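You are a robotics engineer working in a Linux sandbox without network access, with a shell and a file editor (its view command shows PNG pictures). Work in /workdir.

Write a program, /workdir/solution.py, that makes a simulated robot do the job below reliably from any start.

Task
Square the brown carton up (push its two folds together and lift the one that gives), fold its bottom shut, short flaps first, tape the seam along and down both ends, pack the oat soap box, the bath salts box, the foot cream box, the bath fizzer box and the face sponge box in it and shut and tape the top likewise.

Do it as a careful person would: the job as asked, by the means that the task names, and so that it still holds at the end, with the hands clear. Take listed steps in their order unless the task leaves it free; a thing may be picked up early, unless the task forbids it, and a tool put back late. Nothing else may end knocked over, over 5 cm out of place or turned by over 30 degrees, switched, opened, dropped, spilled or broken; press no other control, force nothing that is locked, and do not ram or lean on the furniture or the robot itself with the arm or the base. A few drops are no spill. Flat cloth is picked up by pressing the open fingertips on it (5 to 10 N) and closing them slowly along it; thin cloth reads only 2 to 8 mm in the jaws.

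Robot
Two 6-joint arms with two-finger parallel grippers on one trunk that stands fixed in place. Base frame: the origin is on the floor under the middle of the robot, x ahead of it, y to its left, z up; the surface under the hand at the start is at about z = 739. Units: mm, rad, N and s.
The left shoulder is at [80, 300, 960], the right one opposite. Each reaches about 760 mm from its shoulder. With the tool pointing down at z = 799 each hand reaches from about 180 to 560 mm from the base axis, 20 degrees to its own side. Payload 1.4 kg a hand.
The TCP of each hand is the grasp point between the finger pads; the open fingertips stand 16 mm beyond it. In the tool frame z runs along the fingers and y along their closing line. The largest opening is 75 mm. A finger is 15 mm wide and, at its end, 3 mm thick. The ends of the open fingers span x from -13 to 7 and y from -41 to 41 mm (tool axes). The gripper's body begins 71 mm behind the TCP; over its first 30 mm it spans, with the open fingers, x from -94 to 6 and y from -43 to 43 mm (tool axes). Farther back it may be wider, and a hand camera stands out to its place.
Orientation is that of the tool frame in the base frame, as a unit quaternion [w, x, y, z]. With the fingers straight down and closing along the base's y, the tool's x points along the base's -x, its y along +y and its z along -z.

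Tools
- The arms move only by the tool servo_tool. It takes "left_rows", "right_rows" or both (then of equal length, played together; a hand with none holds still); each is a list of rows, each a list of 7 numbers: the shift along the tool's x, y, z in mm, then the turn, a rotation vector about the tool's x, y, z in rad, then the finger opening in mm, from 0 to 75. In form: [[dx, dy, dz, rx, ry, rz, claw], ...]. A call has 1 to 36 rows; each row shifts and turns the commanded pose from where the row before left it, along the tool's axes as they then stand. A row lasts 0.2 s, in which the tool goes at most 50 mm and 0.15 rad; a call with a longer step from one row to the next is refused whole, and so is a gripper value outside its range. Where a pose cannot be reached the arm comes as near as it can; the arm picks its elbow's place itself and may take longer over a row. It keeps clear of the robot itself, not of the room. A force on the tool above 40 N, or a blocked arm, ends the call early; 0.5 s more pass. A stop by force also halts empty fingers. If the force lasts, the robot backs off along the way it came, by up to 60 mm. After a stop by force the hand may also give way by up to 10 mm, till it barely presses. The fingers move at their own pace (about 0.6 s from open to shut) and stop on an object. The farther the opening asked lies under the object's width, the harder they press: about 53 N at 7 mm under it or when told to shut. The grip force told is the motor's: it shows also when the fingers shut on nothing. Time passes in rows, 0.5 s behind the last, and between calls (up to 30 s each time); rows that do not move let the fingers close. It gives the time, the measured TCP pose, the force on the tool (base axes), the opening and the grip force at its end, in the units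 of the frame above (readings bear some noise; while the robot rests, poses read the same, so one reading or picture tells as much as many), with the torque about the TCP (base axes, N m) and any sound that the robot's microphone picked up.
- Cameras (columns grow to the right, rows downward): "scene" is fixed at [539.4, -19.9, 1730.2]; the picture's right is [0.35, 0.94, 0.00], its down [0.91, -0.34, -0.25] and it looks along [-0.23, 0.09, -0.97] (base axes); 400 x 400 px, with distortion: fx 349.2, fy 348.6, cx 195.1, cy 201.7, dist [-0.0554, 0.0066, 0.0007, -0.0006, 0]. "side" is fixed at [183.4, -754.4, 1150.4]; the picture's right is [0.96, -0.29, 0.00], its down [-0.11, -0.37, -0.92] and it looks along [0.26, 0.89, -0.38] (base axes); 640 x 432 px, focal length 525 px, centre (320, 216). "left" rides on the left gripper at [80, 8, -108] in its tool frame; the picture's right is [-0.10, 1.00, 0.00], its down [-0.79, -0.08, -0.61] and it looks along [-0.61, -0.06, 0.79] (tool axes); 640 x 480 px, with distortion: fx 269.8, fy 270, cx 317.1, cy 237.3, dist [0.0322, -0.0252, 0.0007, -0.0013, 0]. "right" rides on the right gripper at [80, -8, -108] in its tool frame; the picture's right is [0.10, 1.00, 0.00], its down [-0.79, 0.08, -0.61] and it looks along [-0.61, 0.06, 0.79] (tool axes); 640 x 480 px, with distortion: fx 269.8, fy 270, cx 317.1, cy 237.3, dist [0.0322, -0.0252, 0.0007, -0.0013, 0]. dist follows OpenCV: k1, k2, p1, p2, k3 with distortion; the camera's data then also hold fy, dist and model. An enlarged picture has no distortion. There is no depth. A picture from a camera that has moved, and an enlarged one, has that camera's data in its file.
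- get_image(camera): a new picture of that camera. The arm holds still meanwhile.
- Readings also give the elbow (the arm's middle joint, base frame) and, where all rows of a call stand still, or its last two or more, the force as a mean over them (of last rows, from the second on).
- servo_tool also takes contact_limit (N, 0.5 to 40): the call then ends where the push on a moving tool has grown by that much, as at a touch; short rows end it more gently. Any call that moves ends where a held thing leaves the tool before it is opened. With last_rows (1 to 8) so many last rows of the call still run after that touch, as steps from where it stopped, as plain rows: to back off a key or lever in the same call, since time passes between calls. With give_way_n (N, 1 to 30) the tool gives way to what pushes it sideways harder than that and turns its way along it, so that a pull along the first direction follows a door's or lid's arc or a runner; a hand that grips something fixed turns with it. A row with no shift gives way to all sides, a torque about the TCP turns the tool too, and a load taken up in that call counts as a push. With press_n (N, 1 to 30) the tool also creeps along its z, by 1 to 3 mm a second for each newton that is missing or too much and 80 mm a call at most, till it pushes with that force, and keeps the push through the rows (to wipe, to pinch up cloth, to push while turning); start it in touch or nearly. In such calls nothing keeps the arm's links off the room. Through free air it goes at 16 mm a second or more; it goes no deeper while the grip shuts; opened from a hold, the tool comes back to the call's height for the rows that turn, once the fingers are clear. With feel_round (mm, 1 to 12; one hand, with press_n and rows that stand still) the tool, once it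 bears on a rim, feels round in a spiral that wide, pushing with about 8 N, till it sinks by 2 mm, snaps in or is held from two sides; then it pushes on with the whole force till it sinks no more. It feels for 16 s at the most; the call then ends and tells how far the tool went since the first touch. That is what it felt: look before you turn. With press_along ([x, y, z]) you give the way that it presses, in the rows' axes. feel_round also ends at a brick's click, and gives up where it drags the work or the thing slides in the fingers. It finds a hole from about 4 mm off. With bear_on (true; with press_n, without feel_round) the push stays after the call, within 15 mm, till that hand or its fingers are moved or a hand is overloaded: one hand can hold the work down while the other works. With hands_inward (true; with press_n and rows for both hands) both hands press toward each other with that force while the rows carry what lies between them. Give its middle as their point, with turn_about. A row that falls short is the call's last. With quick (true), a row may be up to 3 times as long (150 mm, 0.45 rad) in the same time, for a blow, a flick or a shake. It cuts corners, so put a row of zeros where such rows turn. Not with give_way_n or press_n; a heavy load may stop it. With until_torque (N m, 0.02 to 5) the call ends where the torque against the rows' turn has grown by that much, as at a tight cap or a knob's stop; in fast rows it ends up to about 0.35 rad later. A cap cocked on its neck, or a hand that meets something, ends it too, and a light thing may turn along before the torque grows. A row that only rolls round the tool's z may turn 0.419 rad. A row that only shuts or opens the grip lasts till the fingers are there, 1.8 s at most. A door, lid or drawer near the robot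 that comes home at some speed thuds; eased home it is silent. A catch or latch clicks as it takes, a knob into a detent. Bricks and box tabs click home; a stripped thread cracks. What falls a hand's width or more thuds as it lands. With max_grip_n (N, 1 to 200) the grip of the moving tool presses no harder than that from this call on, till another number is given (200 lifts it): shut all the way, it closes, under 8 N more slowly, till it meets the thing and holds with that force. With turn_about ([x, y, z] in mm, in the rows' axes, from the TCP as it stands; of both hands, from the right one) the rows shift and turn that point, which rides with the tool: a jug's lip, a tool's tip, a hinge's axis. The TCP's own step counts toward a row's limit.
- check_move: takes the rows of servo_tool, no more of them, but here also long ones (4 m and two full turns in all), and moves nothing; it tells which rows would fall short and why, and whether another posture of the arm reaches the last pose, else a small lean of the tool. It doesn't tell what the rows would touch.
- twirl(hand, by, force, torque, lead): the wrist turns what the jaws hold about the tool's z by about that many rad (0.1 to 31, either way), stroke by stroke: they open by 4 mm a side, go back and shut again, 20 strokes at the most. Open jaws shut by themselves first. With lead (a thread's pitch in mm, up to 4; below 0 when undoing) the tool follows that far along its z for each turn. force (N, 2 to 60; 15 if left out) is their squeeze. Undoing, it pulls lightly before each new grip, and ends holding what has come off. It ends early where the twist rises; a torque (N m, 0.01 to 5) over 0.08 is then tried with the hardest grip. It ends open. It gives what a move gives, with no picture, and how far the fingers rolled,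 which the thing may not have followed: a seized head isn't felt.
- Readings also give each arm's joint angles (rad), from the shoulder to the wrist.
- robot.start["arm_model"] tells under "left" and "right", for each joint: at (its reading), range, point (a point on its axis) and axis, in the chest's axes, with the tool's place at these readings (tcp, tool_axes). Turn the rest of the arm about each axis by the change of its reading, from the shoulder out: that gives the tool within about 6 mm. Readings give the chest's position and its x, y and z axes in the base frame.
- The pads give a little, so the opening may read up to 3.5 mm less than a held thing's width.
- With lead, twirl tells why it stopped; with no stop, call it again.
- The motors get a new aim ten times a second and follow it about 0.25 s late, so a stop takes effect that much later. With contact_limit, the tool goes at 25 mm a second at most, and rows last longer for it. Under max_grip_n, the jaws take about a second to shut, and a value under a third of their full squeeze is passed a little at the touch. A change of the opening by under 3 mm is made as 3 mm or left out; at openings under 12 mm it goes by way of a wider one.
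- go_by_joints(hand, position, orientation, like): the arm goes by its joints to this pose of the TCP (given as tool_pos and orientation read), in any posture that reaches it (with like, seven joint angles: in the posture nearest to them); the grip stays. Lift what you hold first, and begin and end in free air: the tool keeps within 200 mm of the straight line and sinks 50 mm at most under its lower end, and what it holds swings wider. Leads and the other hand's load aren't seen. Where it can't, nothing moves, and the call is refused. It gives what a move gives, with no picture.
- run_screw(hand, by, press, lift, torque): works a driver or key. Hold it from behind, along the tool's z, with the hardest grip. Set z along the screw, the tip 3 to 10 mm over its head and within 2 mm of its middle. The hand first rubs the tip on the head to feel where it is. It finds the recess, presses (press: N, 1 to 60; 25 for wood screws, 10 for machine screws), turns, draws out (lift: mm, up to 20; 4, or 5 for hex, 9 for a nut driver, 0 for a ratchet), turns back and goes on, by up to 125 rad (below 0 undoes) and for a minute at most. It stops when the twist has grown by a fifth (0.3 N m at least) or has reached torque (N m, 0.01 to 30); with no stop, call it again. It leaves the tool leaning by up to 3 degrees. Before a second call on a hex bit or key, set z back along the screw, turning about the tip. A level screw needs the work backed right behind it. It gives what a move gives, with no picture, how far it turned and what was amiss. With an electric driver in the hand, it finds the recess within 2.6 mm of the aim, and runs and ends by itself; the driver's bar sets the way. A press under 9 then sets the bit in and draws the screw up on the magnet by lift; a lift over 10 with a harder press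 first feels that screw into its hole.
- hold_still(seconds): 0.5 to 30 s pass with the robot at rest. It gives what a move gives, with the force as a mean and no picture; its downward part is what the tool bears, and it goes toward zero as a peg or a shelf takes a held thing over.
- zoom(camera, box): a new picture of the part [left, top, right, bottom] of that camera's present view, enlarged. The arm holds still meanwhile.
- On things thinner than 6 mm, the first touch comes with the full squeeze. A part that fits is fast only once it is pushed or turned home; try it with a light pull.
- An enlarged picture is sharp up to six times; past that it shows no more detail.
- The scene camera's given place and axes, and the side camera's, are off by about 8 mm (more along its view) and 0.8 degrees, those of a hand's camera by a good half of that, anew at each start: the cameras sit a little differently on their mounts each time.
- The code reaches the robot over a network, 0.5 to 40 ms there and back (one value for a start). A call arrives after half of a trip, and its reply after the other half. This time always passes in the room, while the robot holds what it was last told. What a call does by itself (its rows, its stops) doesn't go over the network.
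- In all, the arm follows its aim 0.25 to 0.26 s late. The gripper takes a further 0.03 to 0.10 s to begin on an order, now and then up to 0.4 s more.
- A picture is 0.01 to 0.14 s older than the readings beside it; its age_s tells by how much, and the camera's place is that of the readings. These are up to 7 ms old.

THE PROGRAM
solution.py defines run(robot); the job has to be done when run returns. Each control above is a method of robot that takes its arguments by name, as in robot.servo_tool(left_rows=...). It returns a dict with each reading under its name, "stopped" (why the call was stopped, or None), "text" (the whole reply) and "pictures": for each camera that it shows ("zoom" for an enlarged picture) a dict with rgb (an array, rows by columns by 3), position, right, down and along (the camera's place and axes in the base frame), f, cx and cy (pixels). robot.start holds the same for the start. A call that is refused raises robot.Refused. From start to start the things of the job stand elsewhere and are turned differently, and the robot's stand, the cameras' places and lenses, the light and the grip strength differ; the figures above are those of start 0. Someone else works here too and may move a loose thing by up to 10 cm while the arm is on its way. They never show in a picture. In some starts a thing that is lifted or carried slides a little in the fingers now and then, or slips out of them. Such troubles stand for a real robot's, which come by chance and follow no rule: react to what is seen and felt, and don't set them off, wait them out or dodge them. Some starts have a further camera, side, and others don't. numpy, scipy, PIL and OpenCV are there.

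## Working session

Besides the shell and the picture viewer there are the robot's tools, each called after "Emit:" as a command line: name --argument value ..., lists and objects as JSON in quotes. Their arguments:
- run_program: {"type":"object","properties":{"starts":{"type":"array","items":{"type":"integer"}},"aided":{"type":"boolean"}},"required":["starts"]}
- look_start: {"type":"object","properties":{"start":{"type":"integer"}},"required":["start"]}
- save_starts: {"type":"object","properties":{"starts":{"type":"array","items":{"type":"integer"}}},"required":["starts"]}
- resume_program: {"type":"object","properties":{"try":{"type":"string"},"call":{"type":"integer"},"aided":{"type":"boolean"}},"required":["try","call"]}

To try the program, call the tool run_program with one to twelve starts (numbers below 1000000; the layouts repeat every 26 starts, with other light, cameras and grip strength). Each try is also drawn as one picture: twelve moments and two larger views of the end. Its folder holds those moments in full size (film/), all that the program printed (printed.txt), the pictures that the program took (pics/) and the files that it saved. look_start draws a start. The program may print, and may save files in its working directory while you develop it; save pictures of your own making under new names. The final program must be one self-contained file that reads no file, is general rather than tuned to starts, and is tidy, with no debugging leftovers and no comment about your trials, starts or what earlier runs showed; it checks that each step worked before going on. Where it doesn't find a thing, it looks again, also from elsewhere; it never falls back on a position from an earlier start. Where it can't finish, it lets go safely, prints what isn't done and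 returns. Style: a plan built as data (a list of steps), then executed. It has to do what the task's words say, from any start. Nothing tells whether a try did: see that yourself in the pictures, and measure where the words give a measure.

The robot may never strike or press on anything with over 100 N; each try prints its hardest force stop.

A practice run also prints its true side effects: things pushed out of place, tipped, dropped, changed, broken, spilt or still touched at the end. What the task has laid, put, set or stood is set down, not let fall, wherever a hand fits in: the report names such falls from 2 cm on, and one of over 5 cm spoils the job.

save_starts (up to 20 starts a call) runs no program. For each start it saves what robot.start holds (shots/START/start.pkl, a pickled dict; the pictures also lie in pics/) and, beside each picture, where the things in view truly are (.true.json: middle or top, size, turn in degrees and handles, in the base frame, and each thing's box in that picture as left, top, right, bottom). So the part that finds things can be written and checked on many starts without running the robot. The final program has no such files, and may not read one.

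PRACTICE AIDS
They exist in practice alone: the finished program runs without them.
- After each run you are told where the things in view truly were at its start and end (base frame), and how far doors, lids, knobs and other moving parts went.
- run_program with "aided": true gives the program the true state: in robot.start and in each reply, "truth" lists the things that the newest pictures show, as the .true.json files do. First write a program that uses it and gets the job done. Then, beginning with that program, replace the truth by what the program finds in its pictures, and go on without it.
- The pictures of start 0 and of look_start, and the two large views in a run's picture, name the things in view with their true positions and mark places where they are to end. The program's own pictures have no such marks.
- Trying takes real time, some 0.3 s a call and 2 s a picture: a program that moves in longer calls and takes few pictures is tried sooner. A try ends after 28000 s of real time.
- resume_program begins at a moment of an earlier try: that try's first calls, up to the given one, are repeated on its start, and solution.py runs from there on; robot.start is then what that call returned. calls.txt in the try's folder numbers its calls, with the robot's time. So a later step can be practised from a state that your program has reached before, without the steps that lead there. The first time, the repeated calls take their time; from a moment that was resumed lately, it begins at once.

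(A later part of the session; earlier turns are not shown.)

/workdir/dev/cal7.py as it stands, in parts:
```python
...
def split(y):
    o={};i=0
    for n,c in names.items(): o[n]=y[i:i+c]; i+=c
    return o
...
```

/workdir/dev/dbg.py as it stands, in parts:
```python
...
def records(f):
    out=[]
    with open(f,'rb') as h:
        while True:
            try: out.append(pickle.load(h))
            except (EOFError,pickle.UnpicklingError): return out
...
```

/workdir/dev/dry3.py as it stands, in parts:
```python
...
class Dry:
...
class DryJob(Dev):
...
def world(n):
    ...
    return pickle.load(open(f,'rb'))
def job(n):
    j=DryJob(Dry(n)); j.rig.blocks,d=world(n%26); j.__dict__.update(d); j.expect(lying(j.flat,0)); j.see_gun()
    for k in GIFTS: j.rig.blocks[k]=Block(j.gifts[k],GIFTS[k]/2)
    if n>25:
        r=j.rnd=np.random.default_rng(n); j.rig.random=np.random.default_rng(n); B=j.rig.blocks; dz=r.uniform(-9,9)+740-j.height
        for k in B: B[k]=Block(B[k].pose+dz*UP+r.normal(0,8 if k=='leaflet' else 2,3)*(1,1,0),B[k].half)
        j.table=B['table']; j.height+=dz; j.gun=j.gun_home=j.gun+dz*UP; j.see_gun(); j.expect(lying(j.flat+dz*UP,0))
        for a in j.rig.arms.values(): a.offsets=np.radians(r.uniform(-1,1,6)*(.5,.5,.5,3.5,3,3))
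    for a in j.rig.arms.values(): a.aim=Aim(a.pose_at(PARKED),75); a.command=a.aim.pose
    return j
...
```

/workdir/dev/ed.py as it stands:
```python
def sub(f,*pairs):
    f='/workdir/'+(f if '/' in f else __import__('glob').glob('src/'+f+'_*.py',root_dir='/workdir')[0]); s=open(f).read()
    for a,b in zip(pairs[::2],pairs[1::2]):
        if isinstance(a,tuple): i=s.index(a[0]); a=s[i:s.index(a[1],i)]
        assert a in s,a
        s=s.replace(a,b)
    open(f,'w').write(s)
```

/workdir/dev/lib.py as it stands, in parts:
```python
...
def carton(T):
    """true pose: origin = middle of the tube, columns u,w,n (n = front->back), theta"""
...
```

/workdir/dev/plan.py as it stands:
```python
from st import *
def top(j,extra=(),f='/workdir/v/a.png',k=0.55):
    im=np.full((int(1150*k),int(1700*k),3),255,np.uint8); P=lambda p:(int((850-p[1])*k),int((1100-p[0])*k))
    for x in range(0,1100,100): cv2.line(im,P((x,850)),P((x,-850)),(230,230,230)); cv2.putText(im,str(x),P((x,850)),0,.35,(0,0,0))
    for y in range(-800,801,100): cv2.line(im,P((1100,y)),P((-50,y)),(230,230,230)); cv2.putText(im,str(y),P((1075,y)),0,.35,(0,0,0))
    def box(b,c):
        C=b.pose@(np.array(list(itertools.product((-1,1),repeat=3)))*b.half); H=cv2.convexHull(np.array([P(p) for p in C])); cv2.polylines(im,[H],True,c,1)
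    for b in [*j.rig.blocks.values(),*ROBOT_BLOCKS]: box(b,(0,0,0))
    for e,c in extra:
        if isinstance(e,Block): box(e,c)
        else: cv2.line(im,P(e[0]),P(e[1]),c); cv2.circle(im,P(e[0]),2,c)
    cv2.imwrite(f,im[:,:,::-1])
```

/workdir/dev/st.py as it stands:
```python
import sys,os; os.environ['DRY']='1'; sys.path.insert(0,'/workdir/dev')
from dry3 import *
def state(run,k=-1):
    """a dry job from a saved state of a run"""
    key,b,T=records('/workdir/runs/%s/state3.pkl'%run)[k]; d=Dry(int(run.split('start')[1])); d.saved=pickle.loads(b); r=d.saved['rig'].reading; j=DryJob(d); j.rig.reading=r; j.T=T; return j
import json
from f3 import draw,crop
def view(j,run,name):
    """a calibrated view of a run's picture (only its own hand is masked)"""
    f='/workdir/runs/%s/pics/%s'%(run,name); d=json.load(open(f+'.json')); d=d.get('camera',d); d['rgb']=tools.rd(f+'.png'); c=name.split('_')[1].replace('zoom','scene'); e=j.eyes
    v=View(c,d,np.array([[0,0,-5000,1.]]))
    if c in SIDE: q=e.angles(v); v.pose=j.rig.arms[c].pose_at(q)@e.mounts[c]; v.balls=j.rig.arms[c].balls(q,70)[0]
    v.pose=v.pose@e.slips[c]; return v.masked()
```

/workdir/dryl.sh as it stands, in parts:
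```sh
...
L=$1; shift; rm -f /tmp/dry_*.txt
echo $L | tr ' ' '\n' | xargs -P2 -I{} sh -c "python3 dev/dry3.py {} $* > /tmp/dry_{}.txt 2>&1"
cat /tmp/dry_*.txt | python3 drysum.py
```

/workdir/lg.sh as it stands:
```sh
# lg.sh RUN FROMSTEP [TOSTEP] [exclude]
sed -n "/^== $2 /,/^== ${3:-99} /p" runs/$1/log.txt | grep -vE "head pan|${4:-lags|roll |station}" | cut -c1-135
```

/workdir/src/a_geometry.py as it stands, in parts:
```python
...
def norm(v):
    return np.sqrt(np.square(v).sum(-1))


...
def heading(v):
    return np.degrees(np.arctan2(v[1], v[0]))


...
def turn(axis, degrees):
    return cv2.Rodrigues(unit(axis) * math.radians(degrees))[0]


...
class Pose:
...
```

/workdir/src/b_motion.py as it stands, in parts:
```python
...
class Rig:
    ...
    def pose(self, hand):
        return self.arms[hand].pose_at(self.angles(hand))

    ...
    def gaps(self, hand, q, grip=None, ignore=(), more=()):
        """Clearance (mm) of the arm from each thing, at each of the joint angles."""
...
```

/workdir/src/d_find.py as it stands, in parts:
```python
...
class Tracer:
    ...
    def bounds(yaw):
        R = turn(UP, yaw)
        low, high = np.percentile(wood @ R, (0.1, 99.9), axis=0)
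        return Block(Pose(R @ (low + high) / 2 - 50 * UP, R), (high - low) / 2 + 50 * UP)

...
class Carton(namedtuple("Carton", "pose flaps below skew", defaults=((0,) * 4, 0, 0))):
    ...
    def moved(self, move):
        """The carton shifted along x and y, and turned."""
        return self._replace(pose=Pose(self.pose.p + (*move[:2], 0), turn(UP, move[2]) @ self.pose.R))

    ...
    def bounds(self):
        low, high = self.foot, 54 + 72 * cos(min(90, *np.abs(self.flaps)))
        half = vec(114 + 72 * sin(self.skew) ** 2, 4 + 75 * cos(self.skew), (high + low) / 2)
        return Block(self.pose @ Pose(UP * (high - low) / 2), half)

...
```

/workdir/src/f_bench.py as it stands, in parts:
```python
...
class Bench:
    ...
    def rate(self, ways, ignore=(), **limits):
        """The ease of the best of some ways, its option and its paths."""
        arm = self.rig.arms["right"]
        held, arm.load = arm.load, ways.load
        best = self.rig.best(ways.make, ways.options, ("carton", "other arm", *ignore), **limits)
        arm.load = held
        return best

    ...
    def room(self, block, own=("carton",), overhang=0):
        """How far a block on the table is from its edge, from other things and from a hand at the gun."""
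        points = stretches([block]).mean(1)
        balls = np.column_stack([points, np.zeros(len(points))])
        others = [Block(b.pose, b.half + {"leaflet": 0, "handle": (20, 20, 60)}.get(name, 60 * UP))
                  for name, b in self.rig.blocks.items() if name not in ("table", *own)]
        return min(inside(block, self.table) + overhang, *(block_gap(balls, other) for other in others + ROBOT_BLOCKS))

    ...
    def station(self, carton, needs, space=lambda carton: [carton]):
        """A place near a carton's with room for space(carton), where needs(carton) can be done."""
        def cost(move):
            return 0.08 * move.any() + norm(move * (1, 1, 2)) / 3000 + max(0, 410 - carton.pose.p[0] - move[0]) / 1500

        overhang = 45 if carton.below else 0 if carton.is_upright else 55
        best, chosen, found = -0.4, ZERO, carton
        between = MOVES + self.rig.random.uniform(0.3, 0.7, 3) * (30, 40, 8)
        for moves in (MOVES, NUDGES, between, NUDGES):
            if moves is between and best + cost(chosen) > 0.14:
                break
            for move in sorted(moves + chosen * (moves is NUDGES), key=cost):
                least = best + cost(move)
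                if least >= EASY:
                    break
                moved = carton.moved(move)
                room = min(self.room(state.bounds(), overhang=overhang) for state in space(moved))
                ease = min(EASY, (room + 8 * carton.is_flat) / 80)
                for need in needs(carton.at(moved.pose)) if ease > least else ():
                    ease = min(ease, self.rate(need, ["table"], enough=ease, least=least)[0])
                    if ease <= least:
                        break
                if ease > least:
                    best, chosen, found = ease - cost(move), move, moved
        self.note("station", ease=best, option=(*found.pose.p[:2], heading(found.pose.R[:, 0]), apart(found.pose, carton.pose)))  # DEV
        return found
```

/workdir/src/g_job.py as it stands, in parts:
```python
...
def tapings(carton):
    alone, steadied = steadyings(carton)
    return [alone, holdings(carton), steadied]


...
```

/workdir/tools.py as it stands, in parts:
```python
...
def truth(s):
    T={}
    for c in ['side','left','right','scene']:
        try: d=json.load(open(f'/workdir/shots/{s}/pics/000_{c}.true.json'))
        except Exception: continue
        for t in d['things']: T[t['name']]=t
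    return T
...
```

```bash
cd /workdir && python3 - <<'E'
import sys; sys.path.insert(0,'dev')
from ed import sub
sub('b','''        end_gaps = gaps(ends)
''','''        end_gaps = np.minimum(gaps(ends), 1.2 * gaps(ends))
''','''(end_gaps[:, None] - 3 + 0.1 * away)''','''(end_gaps[:, None] - 3 + min(15, room) / 150 * away)''',
'''(15, 1.2), (8, 1.2)):''','''(15, 1.2), (8, 1.2), (4, 0.8)):''')
E
sh lg.sh 122_start147 3 7 "lags|roll " | head -70
```

```text
== 3 stand it with its (338 s, #146)
  station -0.08 (526 145 65.8 173) 
  standing the carton up 0.07 (right -72 -1) 
#150 hangs R e[ 1  0 12] F[-3 -2 -2] w2 c[528 145 908] az66 w-86 th90.4 kb-2 lb1 lt1
   saw carton 525,143 az65 sk-0.9 f4,2,-1,-2 q56,30 | err 2,0,5 a-0.2 sk-0.2 f1,0,0,0
== 4 fold the short bottom (396 s, #162)
  station 0.04 (525 143 65.3 0) 
  creasing a flap 0.18 (left 36 1 0) 
#167 creased L e[ 1 -3  1] F[ 0 -1  1] w2 c[525 142 874] az65 w-89 th89.5 lb46 lt1
   saw carton 526,142 az65 sk0.4 f24,3,-1,4 q56 | err 2,0,5 a-0.8 sk1.1 f22,0,0,0
  creasing a flap 0.27 (left -36 -1 0) 
#181 creased L e[1 1 2] F[0 0 1] w2 c[525 140 875] az67 w-89 th89.0 lb22 rb47
   saw carton 525,140 az67 sk1.1 f24,3,23,-2 q56 | err 1,0,5 a-0.9 sk1.4 f22,0,23,0
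  station 0.01 (525 140 67.3 0) 
  the short flaps 0.08 ((15 30) (40 -15)) 
#196 in L e[ 0  8 -1] F[ 1 -3  4] w0 R e[-5 -2 -7] F[3 5 5] w0 c[523 140 874] az67 w-89 th88.1 lb143 rb144 lt1
   saw carton 526,139 az67 sk2.0 f90,2,86,-1 q59 | err 2,-1,5 a-0.6 sk2.0 f86,1,86,0
== 5 fold the long bottom (536 s, #207)
  station -0.32 (556 38.8 152 272) 
  slide 0.01 (540,88/109 [117.   0. -22.] ((65 31 -33) (45 36 180))) 
   saw carton 539,86 az109 sk-0.2 f84,-1,90,-1 q60 | err 1,-1,5 a-0.3 sk-0.1 f86,1,86,0
  station -0.35 (569 26.3 141 131) 
  slide 0.01 (553,56/125 [117.   0. -22.] ((25 36 0) (65 25 230))) 
   saw carton 552,57 az125 sk1.6 f85,-2,90,-2 q58 | err -1,-2,5 a1.4 sk0.1 f86,1,86,0
  station -0.28 (552 47.4 154 66) 
  slide 0.02 (552,52/139 [117.  35. -22.] ((25 36 0) (65 25 -50))) 
   saw carton 552,53 az139 sk1.9 f86,0,91,0 q58 | err 0,-3,5 a0.8 sk0.7 f86,1,86,0
  station -0.26 (552 53.3 155 32) 
  slide 0.16 (552,53/155 [  0. -82. -22.] ((65 25 -50) (25 36 180))) 
   saw carton 550,49 az155 sk2.2 f86,1,90,4 q58 | err 1,-3,5 a-0.4 sk2.6 f86,1,86,0
  station -0.21 (550 48.9 155 0) 
  creasing a flap 0.08 (left -60 -1 -22) 
#292 creased L e[3 4 5] F[0 1 1] w2 c[551  51 877] az156 w-88 th89.6 fb45 lb87 rb86 lt1
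   saw carton 550,47 az155 sk2.2 f87,23,90,4 q60 | err 1,-2,5 a0.2 sk1.5 f86,22,86,0
  a long flap 0.39 (0 left ([-0.1  0.9 -0.5] 65.1 -1.1)) 
#305 long L e[ -7  10 -16] F[-3  2 15] w0 c[548  50 874] az156 w-89 th87.6 fb90 lb90 rb90
   saw carton 549,46 az155 sk2.9 f89,50,90,4 q60 | err 0,-3,5 a-0.6 sk2.2 f88,47,86,0
  creasing a flap 0.20 (left 36 1 44) 
#319 creased L e[-1 -2  4] F[-1  0  1] w3 c[549  44 876] az154 w-88 th88.8 kb44 fb46 lb88 rb88 lt1
   saw carton 552,44 az155 sk1.9 f89,48,90,25 q59 | err 1,-2,5 a-0.2 sk1.4 f88,46,86,21
  a long flap 0.19 (80 left ([ 0.5 -0.7 -0.5] 56.8 1.46)) 
#331 long L e[ -5   2 -11] F[ 1  1 10] w0 c[550  43 874] az155 w-89 th89.5 kb90 fb46 lb90 rb90 lt1
   saw carton 551,41 az154 sk1.0 f88,48,90,51 q62 | err 1,-1,5 a-0.1 sk0.7 f87,46,87,46
== 6 tape the bottom seam (844 s, #341)
  station -0.25 (551 60.7 155 20) 
  slide 0.16 (551,60/154 [  0. -82. -22.] ((65 36 0) (25 36 180))) 
   saw carton 553,57 az155 sk1.3 f87,48,90,51 q60 | err 1,-2,5 a-0.2 sk0.7 f87,46,87,46
  station -0.17 (553 56.7 155 0) 
  steadying the carton 0.21 (50 [-0.6  0.6 -0.5]) 
  relay -0.06 (0.0949 778,-66/65 [ 0.8  0.  -0.6]) 
   saw tape gun 924,-93 az25 | err -7,-5,4 a0.5
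   saw tape gun 923,-94 az25 | err -8,-5,4 a0.4
  grip  ([-1. -1. -1.] 21.8 57.2) 
  load  unseen 
  load  unseen 
   saw tape gun 774,-47 az68 | err 5,3,-8 a2.1
   saw tape gun 787,-47 az67 | err 15,5,-8 a1.4
   saw tape gun 786,-47 az67 | err 15,4,-8 a1.4
  grip  ([ 2. -1.  1.] 21.8 57.3) 
  load  (3.7 1.8 -6.6 1.3) 
  holding the flaps -0.15 None 
tape the bottom seam along and down both ends: the arms have no room for holding the flaps
  tips [370.9 -79.7  98.1] [-224.2  193.9  -91.7] [675, 534, 491]
#393 L e[0 3 0] F[0 0 0] w75 R e[-11   3  -2] F[ 4  0 -6] w22 c[551  59 874] az155 w-89 th89.3 fb46 lb87 rb87
  load  (-0.1 1.7 0 -0.2) 
   saw tape gun 781,-48 az69 | err 15,1,-8 a4.3
   saw carton 553,57 az154 sk1.2 f87,49,90,50 q59 | err 1,-2,5 a-0.2 sk0.7 f87,46,87,46
   saw tape gun 776,-51 az68
  station -0.17 (553 56.5 155 0) 
  steadying the carton 0.21 (50 [-0.6  0.6 -0.5]) 
```

```bash
cd /workdir/dev && cat > h147.py <<'E'
from plan import *
j=state('122_start147',6)
print(j.carton.pose.p,heading(j.carton.pose.R[:,0]),j.height,j.rig.berth,[np.degrees(a.offsets).round(1) for a in j.rig.arms.values()])
print(j.T['brown carton']['foot_top_z'])
for k in ('gift tray','tape tray'): print(k,j.T[k]['centre'],j.T[k]['yaw'],j.rig.blocks[k].pose.p.round(),heading(j.rig.blocks[k].pose.R[:,0]))
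print([k for k in j.T])
c=j.carton.moved((2,15,1))
print('room',j.room(c.bounds()))
for w in tapings(c):
    e,o,p=j.rate(w,['table']); print(e,o if len(o)<2 else o[0]); j.rig.arms['right'].load=GUN; why(j.rig,p,('carton','table','tape gun','handle')); j.rig.arms['right'].load=NO_LOAD
top(j,[(c.bounds(),(255,0,0))])
E
python3 h147.py; sh ../lg.sh x 2>/dev/null; head -30 ../runs/122_start147/log.txt | cut -c1-170
```

```text
[551.2  40.7 879.4] 154.86599519321035 753.358804069749 10 [array([ 0.3,  0.2, -0.2, -0.1,  1.5,  0.7]), array([-0. ,  0.3,  0.3,  2.8, -0.3,  0.8])]
[824.0, 925.0]
== 0 find the things on (1 s, #1)
   saw tape gun 931,-88 az23
   saw tape gun 930,-89 az23
   saw oat soap box 469,485 az28 | err 7,2,5 a-1.1
   saw bath salts box 513,405 az34 | err 6,0,5 a-0.8
   saw foot cream box 408,394 az123 | err 7,1,5 a-0.9
   saw bath fizzer box 315,392 az116 | err 6,2,5 a-1.6
   saw face sponge box 363,315 az126 | err 5,1,5 a-0.5
   saw carton 582,135 az124 sk90.0 f0,0,0,0 q63 | err 103,-156,9 a179.6 sk88.0 f0,0,-99,-99
== 1 push the carton's folds (121 s, #55)
  station -0.03 (522 95 109 104) 
  slide 0.01 (552,115/116 [140.  -3.  35.] ((10 0 0) (40 0 75))) 
  lags  (0,0/0,0 -1,1/0,0 2,0/1,1 3,0/1,1 -1,-1/-6,-1 -3,-2/-3,0 -3,-2/-1,0 -2,-1/-1,0) 
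   saw carton 560,115 az113 sk90.0 f0,0,0,0 q63 | err 1,-2,7 a-2.0 sk88.0 f0,0,0,0
  station -0.04 (513 84 114 57.8) 
  slide 0.05 (536,99/113 [140.  -3.   0.] ((10 0 0) (40 0 75))) 
  lags  (0,-1/0,-1 0,0/0,0 1,0/4,2 2,-1/4,3 -6,-6/-7,-4 -4,-3/-1,0 -1,-2/-1,0) 
   saw carton 537,102 az115 sk90.0 f0,0,0,0 q69 | err 3,1,3 a-0.5 sk88.0 f0,0,0,0
  station -0.01 (507 81.8 116 36.1) 
  slide 0.01 (522,91/115 [140.  -3.   0.] ((10 0 0) (40 0 0))) 
  lags  (-1,1/-1,0 0,1/0,0 1,1/2,1 2,0/3,0 -6,-4/-6,-5 -3,-3/-3,-4 -1,-1/-1,-2) 
   saw carton 521,92 az115 sk90.0 f0,0,0,0 q62 | err 3,1,6 a-0.7 sk88.0 f0,0,0,0
  station -0.00 (506 82 116 18) 
  squaring 0.31 (16 30 0) 
  squaring -0.15 (-10 30 0.4) 
  landed  ([ 10. -20.   5.] [ 8.  8. -0.]) 
#104 landed L e[-2  4 -5] F[-1  0  0] w0 R e[-14 -11   0] F[-3 -2  5] w14 c[518  91 754] az116 w0 th2.0 
  shut  ([ 10. -20.   5.] [ 8.  8. -0.] 364 12.9) 
#108 shut L e[11 -6  2] F[-7 17  0] w0 R e[-12   6  -1] F[  4 -16   2] w13 c[521  78 754] az115 w0 th2.0 
   saw carton 517,102 az118 sk52.6 f1,-2,1,2 q60,32,36,38,35,35 | err 2,4,4 a-0.0 sk51.9 f0,0,0,0Traceback (most recent call last):
  File "/workdir/dev/h147.py", line 5, in <module>
    for k in ('gift tray','tape tray'): print(k,j.T[k]['centre'],j.T[k]['yaw'],j.rig.blocks[k].pose.p.round(),heading(j.rig.blocks[k].pose.R[:,0]))
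                                                ~~~^^^
KeyError: 'gift tray'
```

View /workdir/v/a.png

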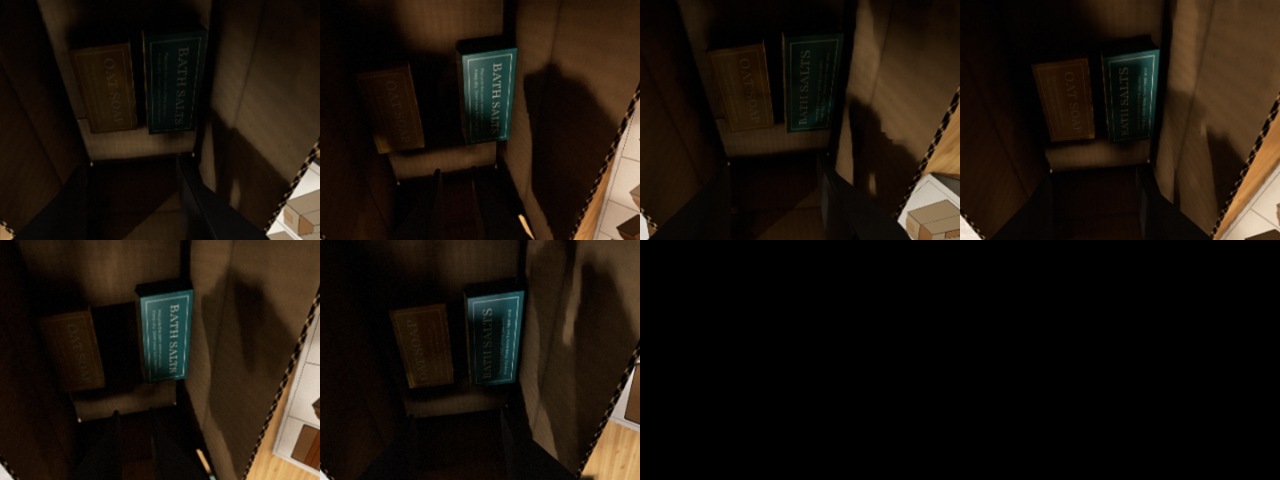

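```bash
cd /workdir/dev && sed -i "s/^for k in ('gift tray','tape tray'): print.*/T=tools.truth(17)\nfor k in ('gift tray','tape tray'): print(k,T[k]['centre'],T[k]['yaw'],j.rig.blocks[k].pose.p.round(),heading(j.rig.blocks[k].pose.R[:,0]))\nprint(j.table.pose.p,heading(j.table.pose.R[:,0]),j.table.half,world(17)[0]['table'].pose.p,heading(world(17)[0]['table'].pose.R[:,0]))/" h147.py && python3 h147.py
```

```text
[551.2  40.7 879.4] 154.86599519321035 753.358804069749 10 [array([ 0.3,  0.2, -0.2, -0.1,  1.5,  0.7]), array([-0. ,  0.3,  0.3,  2.8, -0.3,  0.8])]
[824.0, 925.0]
gift tray [372.0, 372.0, 740.0] 122.0 [419. 402. 759.] 121.16670246550983Traceback (most recent call last):
  File "/workdir/dev/h147.py", line 6, in <module>
    for k in ('gift tray','tape tray'): print(k,T[k]['centre'],T[k]['yaw'],j.rig.blocks[k].pose.p.round(),heading(j.rig.blocks[k].pose.R[:,0]))
                                                ~^^^
KeyError: 'tape tray'
```

View /workdir/v/a.png

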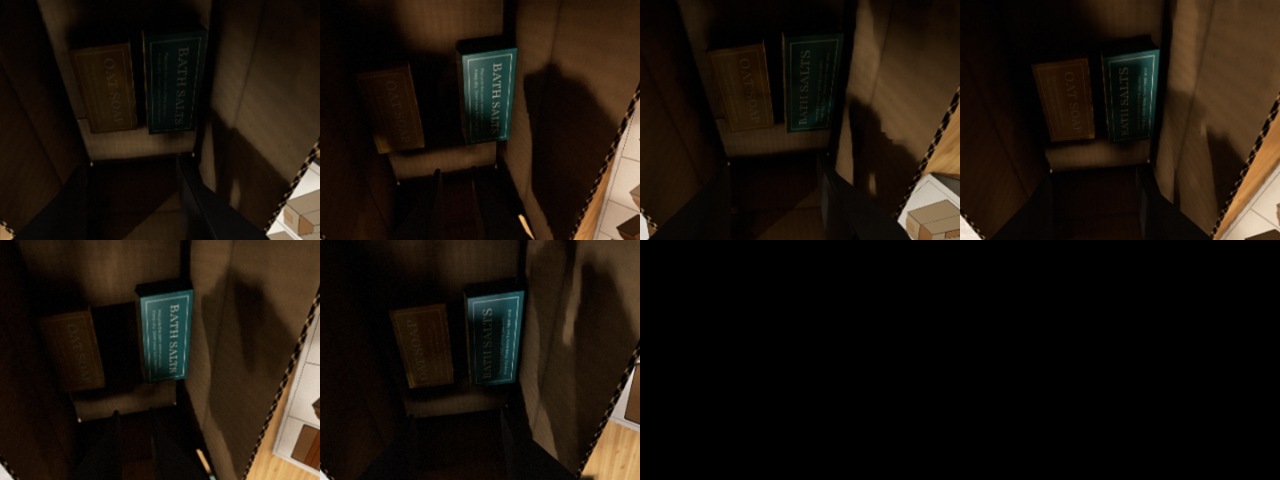

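```bash
cd /workdir/dev && cat > stand.py <<'E'
from st import *
for f in sorted(glob.glob('/workdir/runs/1[12]*_start*/state3.pkl')):
    n=int(f.split('start')[1].split('/')[0])
    R=records(f)
    if len(R)<2 or R[0][0][0] if isinstance(R[0][0],tuple) else 0: pass
    try:
        d=pickle.loads(R[1][1]); tb=d['table']; w=world(n%26)[0]['table']
    except Exception as e: continue
    D=(tb.pose.p-w.pose.p)@w.pose.R
    print(f.split('/')[3],n%26,D.round(),round(heading(tb.pose.R[:,0])-heading(w.pose.R[:,0])),'edge %.0f yaw %.0f'%((tb.pose.p@tb.pose.R[:,0]-tb.half[0]),heading(tb.pose.R[:,0])), 'y %.0f'%(tb.pose.p@tb.pose.R[:,1]))
E
python3 stand.py
```

```text
116_start104 0 [5. 2. 4.] 0 edge 193 yaw 8 y -147
116_start105 1 [3. 1. 7.] 1 edge 265 yaw -9 y -71
116_start106 2 [-2.  2.  7.] 0 edge 313 yaw -1 y -176
116_start107 3 [84. -2.  4.] 0 edge 403 yaw -10 y -151
116_start108 4 [-0.  1.  2.] 0 edge 224 yaw -13 y -108
116_start109 5 [ 6.  2. -4.] 0 edge 320 yaw 7 y -80
116_start110 6 [-3. -1.  5.] 0 edge 250 yaw -30 y 4
116_start111 7 [-1. -1.  4.] 0 edge 204 yaw -4 y -70
116_start112 8 [1. 0. 6.] 0 edge 271 yaw 8 y -89
116_start113 9 [ -4.  -1. -10.] 0 edge 321 yaw -14 y -153
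116_start121 17 [46.  1. 15.] 0 edge 372 yaw 33 y -184
116_start127 23 [ 7.  5. 10.] 0 edge 316 yaw 32 y -160
119_start114 10 [-4.  1. -1.] 1 edge 230 yaw 36 y -164
119_start115 11 [2. 0. 3.] 1 edge 264 yaw -9 y -129
119_start116 12 [-6. -1. -2.] 0 edge 197 yaw 8 y -136
119_start117 13 [-1.  1. -6.] 0 edge 296 yaw 12 y -133
119_start118 14 [ 6. -1. -7.] 1 edge 201 yaw -3 y -144
119_start119 15 [-137. -297.    4.] -45 edge 247 yaw -38 y 7
119_start120 16 [ 4. -3. -8.] 0 edge 209 yaw 2 y -91
119_start122 18 [-1.  3. -8.] 0 edge 234 yaw 7 y -171
119_start123 19 [-259. -378.  -10.] -43 edge 247 yaw -13 y -130
119_start124 20 [ 1. -3. -7.] 0 edge 246 yaw -14 y -93
119_start125 21 [-1.  5.  1.] -1 edge 224 yaw -9 y -56
119_start126 22 [0. 0. 4.] 0 edge 340 yaw 0 y -165
122_start128 24 [  7. 119.   9.] 0 edge 265 yaw 2 y 28
122_start129 25 [-5. -4.  6.] 0 edge 282 yaw -9 y -65
122_start130 0 [4. 3. 6.] 0 edge 193 yaw 8 y -146
122_start132 2 [-2.  1.  6.] 0 edge 312 yaw -1 y -178
122_start133 3 [ 83.   4. -13.] 1 edge 402 yaw -9 y -159
122_start134 4 [-99.   4.   2.] 0 edge 126 yaw -13 y -105
122_start141 11 [ 10.   5. -12.] 0 edge 268 yaw -10 y -113
122_start145 15 [-1. -3. -5.] 0 edge 199 yaw 7 y -153
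122_start147 17 [59. 10. 18.] 0 edge 377 yaw 33 y -175
122_start149 19 [14.  5.  3.] 0 edge 250 yaw 30 y -153
122_start153 23 [ 2. -2. 10.] 0 edge 316 yaw 32 y -166
```

Emit:
save_starts --starts '[1014,1015,1016,1017,1018,1019,1020,1021,1022,1023,1024,1025,1026,1027,1028,1029,1030,1031,1032,1033]'

```text
shots/1014: start.pkl, pics/000_scene.true.json, pics/000_right.true.json, pics/000_left.true.json, pics/000_side.true.json
shots/1015: start.pkl, pics/000_scene.true.json, pics/000_right.true.json, pics/000_left.true.json, pics/000_side.true.json
shots/1016: start.pkl, pics/000_scene.true.json, pics/000_right.true.json, pics/000_left.true.json, pics/000_side.true.json
shots/1017: start.pkl, pics/000_scene.true.json, pics/000_right.true.json, pics/000_left.true.json, pics/000_side.true.json
shots/1018: start.pkl, pics/000_scene.true.json, pics/000_right.true.json, pics/000_left.true.json, pics/000_side.true.json
shots/1019: start.pkl, pics/000_scene.true.json, pics/000_right.true.json, pics/000_left.true.json, pics/000_side.true.json
shots/1020: start.pkl, pics/000_scene.true.json, pics/000_right.true.json, pics/000_left.true.json, pics/000_side.true.json
shots/1021: start.pkl, pics/000_scene.true.json, pics/000_right.true.json, pics/000_left.true.json, pics/000_side.true.json
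shots/1022: start.pkl, pics/000_scene.true.json, pics/000_right.true.json, pics/000_left.true.json, pics/000_side.true.json
shots/1023: start.pkl, pics/000_scene.true.json, pics/000_right.true.json, pics/000_left.true.json, pics/000_side.true.json
shots/1024: start.pkl, pics/000_scene.true.json, pics/000_right.true.json, pics/000_left.true.json, pics/000_side.true.json
shots/1025: start.pkl, pics/000_scene.true.json, pics/000_right.true.json, pics/000_left.true.json, pics/000_side.true.json
shots/1026: start.pkl, pics/000_scene.true.json, pics/000_right.true.json, pics/000_left.true.json, pics/000_side.true.json
shots/1027: start.pkl, pics/000_scene.true.json, pics/000_right.true.json, pics/000_left.true.json, pics/000_side.true.json
shots/1028: start.pkl, pics/000_scene.true.json, pics/000_right.true.json, pics/000_left.true.json, pics/000_side.true.json
shots/1029: start.pkl, pics/000_scene.true.json, pics/000_right.true.json, pics/000_left.true.json, pics/000_side.true.json
shots/1030: start.pkl, pics/000_scene.true.json, pics/000_right.true.json, pics/000_left.true.json, pics/000_side.true.json
shots/1031: start.pkl, pics/000_scene.true.json, pics/000_right.true.json, pics/000_left.true.json, pics/000_side.true.json
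shots/1032: start.pkl, pics/000_scene.true.json, pics/000_right.true.json, pics/000_left.true.json, pics/000_side.true.json
shots/1033: start.pkl, pics/000_scene.true.json, pics/000_right.true.json, pics/000_left.true.json, pics/000_side.true.json
```

```bash
cd /workdir/dev && sed -i "s/for k in ('gift tray','tape tray'): print/for k in ('gift tray',): print/" h147.py && python3 h147.py
```

```text
[551.2  40.7 879.4] 154.86599519321035 753.358804069749 10 [array([ 0.3,  0.2, -0.2, -0.1,  1.5,  0.7]), array([-0. ,  0.3,  0.3,  2.8, -0.3,  0.8])]
[824.0, 925.0]
gift tray [372.0, 372.0, 740.0] 122.0 [419. 402. 759.] 121.16670246550983
[748.7 277.3 703.4] 33.0 [402.  602.4  50. ] [704.4 237.  685.5] 33.0
['brown carton', 'oat soap box', 'inside', 'bath salts box', 'foot cream box', 'bath fizzer box', 'face sponge box', 'left bottom flap', 'left wall', 'front bottom flap', 'back bottom flap', 'left top flap', 'back wall', 'front top flap', 'right bottom flap', 'right wall']
room -10.884190774272497
0.06227513602090383 ()
    right 0.19:reach 0.91:j3 0.80:j3 0.66:j3 0.99:1
-0.1911269247082411 (35,)
    right -0.19:reach -0.15:reach 0.22:reach
    left 0.21:reach 0.43:reach 0.58:reach
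0.19432005596094276 50
    right 0.19:reach 0.91:j3 0.80:j3 0.66:j3 0.99:1
    left 0.33:reach 0.33:reach 0.53:j4 0.53:j4 0.53:j4
```

View /workdir/v/a.png

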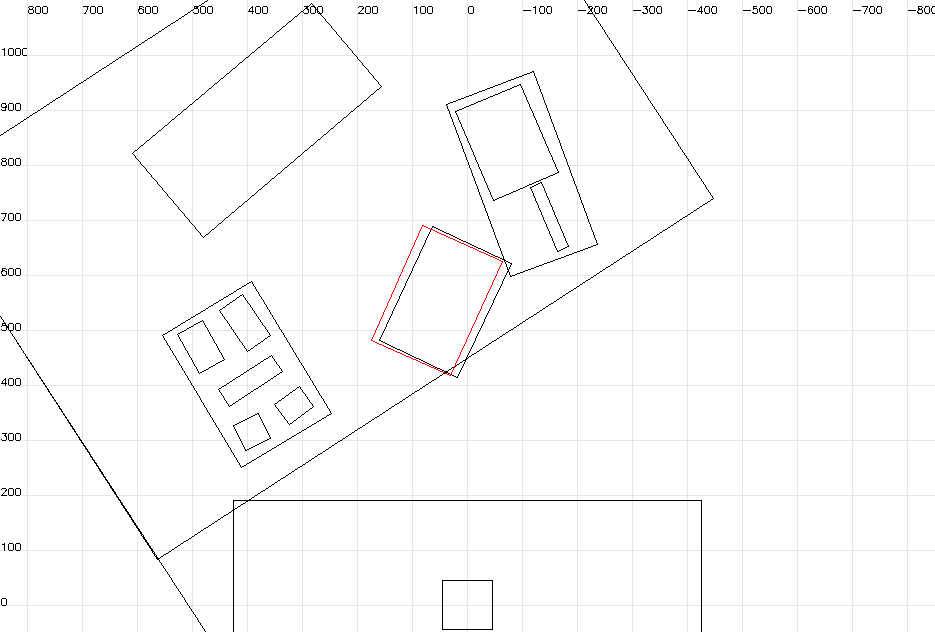

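```bash
cd /workdir/dev && cat > stand2.py <<'E'
from st import *
def fit(n):
    A,B=tools.truth(n%26),tools.truth(n); K=[k for k in A if k in B and (k in GIFTS or k in('brown carton','red tape gun','gift tray','tape tray'))]
    a=np.array([A[k]['centre'] for k in K]); b=np.array([B[k]['centre'] for k in K]); za=(a-a.mean(0))@(1,1j,0); zb=(b-b.mean(0))@(1,1j,0)
    ang=np.degrees(np.angle((zb*za.conj()).sum())); R=turn(UP,ang); P=Pose(b.mean(0)-R@a.mean(0),R)
    return P,ang,np.abs(P@a-b).max()
if __name__=='__main__':
  for n in sorted(int(x) for x in os.listdir('/workdir/shots') if x.isdigit() and int(x)>=int(sys.argv[1])):
    P,ang,e=fit(n); w=world(n%26)[0]['table']; t=P@w.pose; D=(t.p-w.pose.p)@w.pose.R
    if norm(D[:2])>15 or e>5: print(n,n%26,D.round(),round(ang),'res %.0f'%e,'edge %.0f yaw %.0f y %.0f'%(t.p@t.R[:,0]-400,heading(t.R[:,0]),t.p@t.R[:,1]))
E
python3 stand2.py 26
```

```text
1017 3 [102.   2.   5.] 0 res 1 edge 405 yaw -10 y -151
1018 4 [-100.   -1.   13.] 0 res 1 edge 123 yaw -13 y -109
1031 17 [50.  1. 10.] 0 res 1 edge 370 yaw 33 y -183
```

Emit:
save_starts --starts '[1034,1035,1036,1037,1038,1039,1040,1041,1042,1043,1044,1045,1046,1047,1048,1049,1050,1051,1052,1053]'

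```text
shots/1034: start.pkl, pics/000_scene.true.json, pics/000_right.true.json, pics/000_left.true.json, pics/000_side.true.json
shots/1035: start.pkl, pics/000_scene.true.json, pics/000_right.true.json, pics/000_left.true.json, pics/000_side.true.json
shots/1036: start.pkl, pics/000_scene.true.json, pics/000_right.true.json, pics/000_left.true.json, pics/000_side.true.json
shots/1037: start.pkl, pics/000_scene.true.json, pics/000_right.true.json, pics/000_left.true.json, pics/000_side.true.json
shots/1038: start.pkl, pics/000_scene.true.json, pics/000_right.true.json, pics/000_left.true.json, pics/000_side.true.json
shots/1039: start.pkl, pics/000_scene.true.json, pics/000_right.true.json, pics/000_left.true.json, pics/000_side.true.json
shots/1040: start.pkl, pics/000_scene.true.json, pics/000_right.true.json, pics/000_left.true.json, pics/000_side.true.json
shots/1041: start.pkl, pics/000_scene.true.json, pics/000_right.true.json, pics/000_left.true.json, pics/000_side.true.json
shots/1042: start.pkl, pics/000_scene.true.json, pics/000_right.true.json, pics/000_left.true.json, pics/000_side.true.json
shots/1043: start.pkl, pics/000_scene.true.json, pics/000_right.true.json, pics/000_left.true.json, pics/000_side.true.json
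shots/1044: start.pkl, pics/000_scene.true.json, pics/000_right.true.json, pics/000_left.true.json, pics/000_side.true.json
shots/1045: start.pkl, pics/000_scene.true.json, pics/000_right.true.json, pics/000_left.true.json, pics/000_side.true.json
shots/1046: start.pkl, pics/000_scene.true.json, pics/000_right.true.json, pics/000_left.true.json, pics/000_side.true.json
shots/1047: start.pkl, pics/000_scene.true.json, pics/000_right.true.json, pics/000_left.true.json, pics/000_side.true.json
shots/1048: start.pkl, pics/000_scene.true.json, pics/000_right.true.json, pics/000_left.true.json, pics/000_side.true.json
shots/1049: start.pkl, pics/000_scene.true.json, pics/000_right.true.json, pics/000_left.true.json, pics/000_side.true.json
shots/1050: start.pkl, pics/000_scene.true.json, pics/000_right.true.json, pics/000_left.true.json, pics/000_side.true.json
shots/1051: start.pkl, pics/000_scene.true.json, pics/000_right.true.json, pics/000_left.true.json, pics/000_side.true.json
shots/1052: start.pkl, pics/000_scene.true.json, pics/000_right.true.json, pics/000_left.true.json, pics/000_side.true.json
shots/1053: start.pkl, pics/000_scene.true.json, pics/000_right.true.json, pics/000_left.true.json, pics/000_side.true.json
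```

Emit:
save_starts --starts '[1054,1055,1056,1057,1058,1059,1060,1061,1062,1063,1064,1065,1066,1067,1068,1069,1070,1071,1072,1073]'

```text
shots/1054: start.pkl, pics/000_scene.true.json, pics/000_right.true.json, pics/000_left.true.json, pics/000_side.true.json
shots/1055: start.pkl, pics/000_scene.true.json, pics/000_right.true.json, pics/000_left.true.json, pics/000_side.true.json
shots/1056: start.pkl, pics/000_scene.true.json, pics/000_right.true.json, pics/000_left.true.json, pics/000_side.true.json
shots/1057: start.pkl, pics/000_scene.true.json, pics/000_right.true.json, pics/000_left.true.json, pics/000_side.true.json
shots/1058: start.pkl, pics/000_scene.true.json, pics/000_right.true.json, pics/000_left.true.json, pics/000_side.true.json
shots/1059: start.pkl, pics/000_scene.true.json, pics/000_right.true.json, pics/000_left.true.json, pics/000_side.true.json
shots/1060: start.pkl, pics/000_scene.true.json, pics/000_right.true.json, pics/000_left.true.json, pics/000_side.true.json
shots/1061: start.pkl, pics/000_scene.true.json, pics/000_right.true.json, pics/000_left.true.json, pics/000_side.true.json
shots/1062: start.pkl, pics/000_scene.true.json, pics/000_right.true.json, pics/000_left.true.json, pics/000_side.true.json
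shots/1063: start.pkl, pics/000_scene.true.json, pics/000_right.true.json, pics/000_left.true.json, pics/000_side.true.json
shots/1064: start.pkl, pics/000_scene.true.json, pics/000_right.true.json, pics/000_left.true.json, pics/000_side.true.json
shots/1065: start.pkl, pics/000_scene.true.json, pics/000_right.true.json, pics/000_left.true.json, pics/000_side.true.json
shots/1066: start.pkl, pics/000_scene.true.json, pics/000_right.true.json, pics/000_left.true.json, pics/000_side.true.json
shots/1067: start.pkl, pics/000_scene.true.json, pics/000_right.true.json, pics/000_left.true.json, pics/000_side.true.json
shots/1068: start.pkl, pics/000_scene.true.json, pics/000_right.true.json, pics/000_left.true.json, pics/000_side.true.json
shots/1069: start.pkl, pics/000_scene.true.json, pics/000_right.true.json, pics/000_left.true.json, pics/000_side.true.json
shots/1070: start.pkl, pics/000_scene.true.json, pics/000_right.true.json, pics/000_left.true.json, pics/000_side.true.json
shots/1071: start.pkl, pics/000_scene.true.json, pics/000_right.true.json, pics/000_left.true.json, pics/000_side.true.json
shots/1072: start.pkl, pics/000_scene.true.json, pics/000_right.true.json, pics/000_left.true.json, pics/000_side.true.json
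shots/1073: start.pkl, pics/000_scene.true.json, pics/000_right.true.json, pics/000_left.true.json, pics/000_side.true.json
```

Emit:
save_starts --starts '[1074,1075,1076,1077,1078,1079,1080,1081,1082,1083,1084,1085,1086,1087,1088,1089,1090,1091,140,149]'

```text
shots/1074: start.pkl, pics/000_scene.true.json, pics/000_right.true.json, pics/000_left.true.json, pics/000_side.true.json
shots/1075: start.pkl, pics/000_scene.true.json, pics/000_right.true.json, pics/000_left.true.json, pics/000_side.true.json
shots/1076: start.pkl, pics/000_scene.true.json, pics/000_right.true.json, pics/000_left.true.json, pics/000_side.true.json
shots/1077: start.pkl, pics/000_scene.true.json, pics/000_right.true.json, pics/000_left.true.json, pics/000_side.true.json
shots/1078: start.pkl, pics/000_scene.true.json, pics/000_right.true.json, pics/000_left.true.json, pics/000_side.true.json
shots/1079: start.pkl, pics/000_scene.true.json, pics/000_right.true.json, pics/000_left.true.json, pics/000_side.true.json
shots/1080: start.pkl, pics/000_scene.true.json, pics/000_right.true.json, pics/000_left.true.json, pics/000_side.true.json
shots/1081: start.pkl, pics/000_scene.true.json, pics/000_right.true.json, pics/000_left.true.json, pics/000_side.true.json
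shots/1082: start.pkl, pics/000_scene.true.json, pics/000_right.true.json, pics/000_left.true.json, pics/000_side.true.json
shots/1083: start.pkl, pics/000_scene.true.json, pics/000_right.true.json, pics/000_left.true.json, pics/000_side.true.json
shots/1084: start.pkl, pics/000_scene.true.json, pics/000_right.true.json, pics/000_left.true.json, pics/000_side.true.json
shots/1085: start.pkl, pics/000_scene.true.json, pics/000_right.true.json, pics/000_left.true.json, pics/000_side.true.json
shots/1086: start.pkl, pics/000_scene.true.json, pics/000_right.true.json, pics/000_left.true.json, pics/000_side.true.json
shots/1087: start.pkl, pics/000_scene.true.json, pics/000_right.true.json, pics/000_left.true.json, pics/000_side.true.json
shots/1088: start.pkl, pics/000_scene.true.json, pics/000_right.true.json, pics/000_left.true.json, pics/000_side.true.json
shots/1089: start.pkl, pics/000_scene.true.json, pics/000_right.true.json, pics/000_left.true.json, pics/000_side.true.json
shots/1090: start.pkl, pics/000_scene.true.json, pics/000_right.true.json, pics/000_left.true.json, pics/000_side.true.json
shots/1091: start.pkl, pics/000_scene.true.json, pics/000_right.true.json, pics/000_left.true.json, pics/000_side.true.json
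shots/140: start.pkl, pics/000_scene.true.json, pics/000_right.true.json, pics/000_left.true.json, pics/000_side.true.json
shots/149: start.pkl, pics/000_scene.true.json, pics/000_right.true.json, pics/000_left.true.json, pics/000_side.true.json
```

```bash
cd /workdir/dev && python3 stand2.py 26; df -h /workdir | tail -1
```

```text
1017 3 [102.   2.   5.] 0 res 1 edge 405 yaw -10 y -151
1018 4 [-100.   -1.   13.] 0 res 1 edge 123 yaw -13 y -109
1031 17 [50.  1. 10.] 0 res 1 edge 370 yaw 33 y -183
1043 3 [102.   2. -14.] 0 res 1 edge 405 yaw -10 y -151
1044 4 [-100.   -1.   -2.] 0 res 1 edge 123 yaw -13 y -109
1057 17 [50.  1. 16.] 0 res 1 edge 370 yaw 33 y -183
1070 4 [-100.   -1.   -2.] 0 res 1 edge 123 yaw -13 y -109
1083 17 [50.  1. 13.] 0 res 1 edge 370 yaw 33 y -183
/dev/vda        252G   17G   65G  21% /
```

```bash
cd /workdir && python3 - <<'E'
import sys,re; sys.path.insert(0,'dev')
s=open('dev/dry3.py').read()
s=s.replace('''def job(n):
    j=DryJob(Dry(n)); j.rig.blocks,d=world(n%26); j.__dict__.update(d);''','''def restand(n):
    A,B=tools.truth(n%26),tools.truth(n); K=[k for k in A if k in B and (k in GIFTS or k in('brown carton','red tape gun','gift tray','tape tray'))]
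    a=np.array([A[k]['centre'] for k in K]); b=np.array([B[k]['centre'] for k in K]); za=(a-a.mean(0))@(1,1j,0); zb=(b-b.mean(0))@(1,1j,0)
    R=turn(UP,np.degrees(np.angle((zb*za.conj()).sum()))); return Pose(b.mean(0)-R@a.mean(0),R)
def job(n):
    j=DryJob(Dry(n)); j.rig.blocks,d=world(n%26)
    m=n%2600
    if m>25 and os.path.exists('/workdir/shots/%d'%m):
        P=restand(m); j.rig.blocks={k:Block(P@b.pose,b.half) for k,b in j.rig.blocks.items()}
        d=dict(table=j.rig.blocks['table'],height=d['height']+P.p[2],gun=P@d['gun'],gun_home=P@d['gun'],gifts={k:P@g for k,g in d['gifts'].items()},flat=P@d['flat'])
    j.__dict__.update(d);''')
s=s.replace("dz=r.uniform(-9,9)+740-j.height","dz=r.uniform(-12,12)+741-j.height")
open('dev/dry3.py','w').write(s)
from ed import sub
sub('f','''        overhang = 45 if carton.below else 0 if carton.is_upright else 55
''','''        def overhang(state):
            """On the edges of its flaps, it may stand out over the table's edge with a corner only."""
            if state.is_upright and not state.below:
                return 45 * abs(sin(2 * heading(state.pose.R[:, 0] @ self.table.pose.R)))
            return 45 if state.below else 55

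''','''self.room(state.bounds(), overhang=overhang) for state in space(moved))''','''self.room(state.bounds(), overhang=overhang(state)) for state in space(moved))''')
E
cd dev; cat > h147.py <<'E'
from plan import *
j=state('122_start147',5)
for needs in (closings,tapings):
    c=j.station(j.carton,needs); print(j.room(c.bounds()))
    for w in needs(c): print('%.2f'%j.rate(w,['table'],enough=.3)[0],end=' ')
    print()
top(j,[(c.bounds(),(255,0,0))])
E
time python3 h147.py; cd ..; sh lg.sh 122_start133 7 10 | head -60
```

```text
  station -0.15 (526 48.8 156 266) cpu6
-37.41564626042798
0.17 -0.01 0.35 0.40 0.20 0.26 0.27 
  station -0.15 (526 48.8 156 266) cpu12
-37.41564626042798
0.17 -0.01 0.35 
== 7 turn the carton over (994 s, #450)
  slide 0.17 (513,-134/128 [60. 82. 10.] ((65 31 -33) (25 36 180))) 
   saw carton 512,-136 az129 sk-1.2 f-1,0,0,-1 q53 | err 3,0,1 a0.5 sk-0.7 f0,-99,-99,0
  slide 0.22 (497,-135/113 [117. -35.  10.] ((25 36 0) (65 25 -50))) 
   saw carton 495,-136 az113 sk-0.6 f-2,0,1,1 q57 | err 2,-1,1 a-0.0 sk-0.7 f0,-99,-99,0
  slide 0.30 (494,-135/93 [117.   0.  10.] ((25 36 0) (65 36 180))) 
   saw carton 495,-139 az94 sk-0.7 f-1,0,0,0 q58 | err 2,-1,1 a-0.0 sk-0.7 f0,-99,-99,0
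  turning the carton over 0.43 (65 36 0) 
  turning the carton over 0.27 (65 25 230) 
   saw carton 697,-121 az95 sk-0.4 f1,0,1,0 q57,34,31,28 | err 1,1,1 a0.5 sk-0.7 f0,1,0,0
  standing the carton up 0.42 (right -48 -1) 
#535 hangs R e[ 5 -1  8] F[-4  0 -1] w3 c[463 -75 811] az67 w85 th89.3 fb90 lb90 ft-2
   saw carton 458,-74 az67 sk-1.3 f0,1,0,5 q59,24 | err 1,1,2 a0.3 sk-0.7 f0,1,0,-99
== 8 bring it within reach (1208 s, #547)
== 9 pack the bath salts (1230 s, #548)
  packing the bath salts box -0.02 (12 -8 0 180 20) 
   saw bath salts box 650,282 az92 | err 25,18,1 a0.9
pack the bath salts box: the bath salts box has been moved out of the hand's reach
  tips [378.9 -30.4 -15.4] [-269.   111.6  191.7] [675, 616, 225]
#553 L e[ 1  2 -1] F[0 1 0] w70 R e[1 0 0] F[ 0  0 -1] w74 c[456 -75 784] az67 w89 th89.3 fb90 lb90
   saw carton 458,-74 az67 sk-1.2 f1,1,0,5 q59 | err 1,1,2 a0.2 sk-0.7 f0,1,0,-99
   saw bath salts box NOTHING 
   saw bath salts box 629,265 az91 | err 4,1,1 a-0.1
  packing the bath salts box -0.12 (12 -8 0 180 0) 
   saw bath salts box 650,284 az93 | err 25,20,1 a1.2
pack the bath salts box: the bath salts box has been moved out of the hand's reach
  tips [385.1 -27.7 -15.5] [-271.9  112.6  190. ] [675, 616, 225]
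#585 L e[ 1 -2 -1] F[0 0 0] w70 R e[-1 -1 -2] F[ 0  1 -1] w74 c[456 -75 784] az67 w89 th89.3 fb90 lb90
   saw carton 457,-74 az67 sk-1.2 f0,1,0,5 q59 | err 1,1,2 a0.3 sk-0.7 f0,1,0,-99
   saw bath salts box NOTHING 
   saw bath salts box 629,265 az91 | err 4,1,1 a-0.2
  packing the bath salts box -0.10 (5 -8 0 180 20) 
   saw bath salts box 650,284 az92 | err 25,20,1 a1.0
pack the bath salts box: the bath salts box has been moved out of the hand's reach
  tips [383.3 -28.6 -14.2] [-269.9  111.6  192.6] [675, 616, 225]
#616 L e[ 0 -3  1] F[0 0 0] w70 R e[1 0 1] F[0 0 1] w74 c[456 -75 784] az67 w89 th89.3 fb90 lb90
   saw carton 458,-74 az67 sk-1.2 f0,1,0,5 q59 | err 1,1,2 a0.3 sk-0.7 f0,1,0,-99
   saw bath salts box NOTHING 
   saw bath salts box 629,265 az92 | err 4,1,1 a0.0
  packing the bath salts box -0.10 (0 -8 0 180 20) 
   saw bath salts box 650,285 az93 | err 25,21,1 a1.1
pack the bath salts box: the bath salts box has been moved out of the hand's reach
  tips [383.2 -28.4 -14.9] [-270.8  112.6  190.1] [675, 616, 225]
#648 L e[ 0 -3  0] F[0 0 0] w70 R e[-1  0 -2] F[0 0 0] w74 c[456 -75 784] az67 w89 th89.3 fb90 lb90
   saw carton 458,-74 az67 sk-1.1 f0,1,0,5 q60 | err 1,1,2 a0.4 sk-0.7 f0,1,0,-99
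   saw bath salts box NOTHING 
   saw bath salts box 629,265 az91 | err 4,1,1 a-0.2
  packing the bath salts box -0.15 None 
pack the bath salts box: the arms have no room for packing the bath salts box
  tips [306.1 209.1  94.5] [-270.3  113.3  190.8] [675, 613]
#675 L e[ 0 -1 -1] F[ 0 -1  0] w75 R e[-1 -1 -1] F[0 0 2] w74 c[456 -75 784] az67 w89 th89.3 lb90
   saw carton 458,-74 az67 sk-1.2 f0,1,0,5 q59 | err 1,1,2 a0.4 sk-0.7 f0,1,0,-99
   saw bath salts box NOTHING 
   saw bath salts box 629,265 az91 | err 4,1,1 a-0.1
  packing the bath salts box -0.14 (12 -8 0 180 20) 
   saw bath salts box 650,285 az92 | err 25,21,1 a1.0
pack the bath salts box: the bath salts box has been moved out of the hand's reach
  tips [382.8 -29.3 -14.7] [-271.3  113.5  189.2] [675, 616, 225]
#705 L e[ 0 -3  0] F[0 0 0] w70 R e[-1 -1 -3] F[ 0  0 -1] w74 c[456 -75 784] az67 w89 th89.3 fb90 lb90
STOPPED
real	0m13.572s
user	0m12.699s
sys	0m0.326s
```

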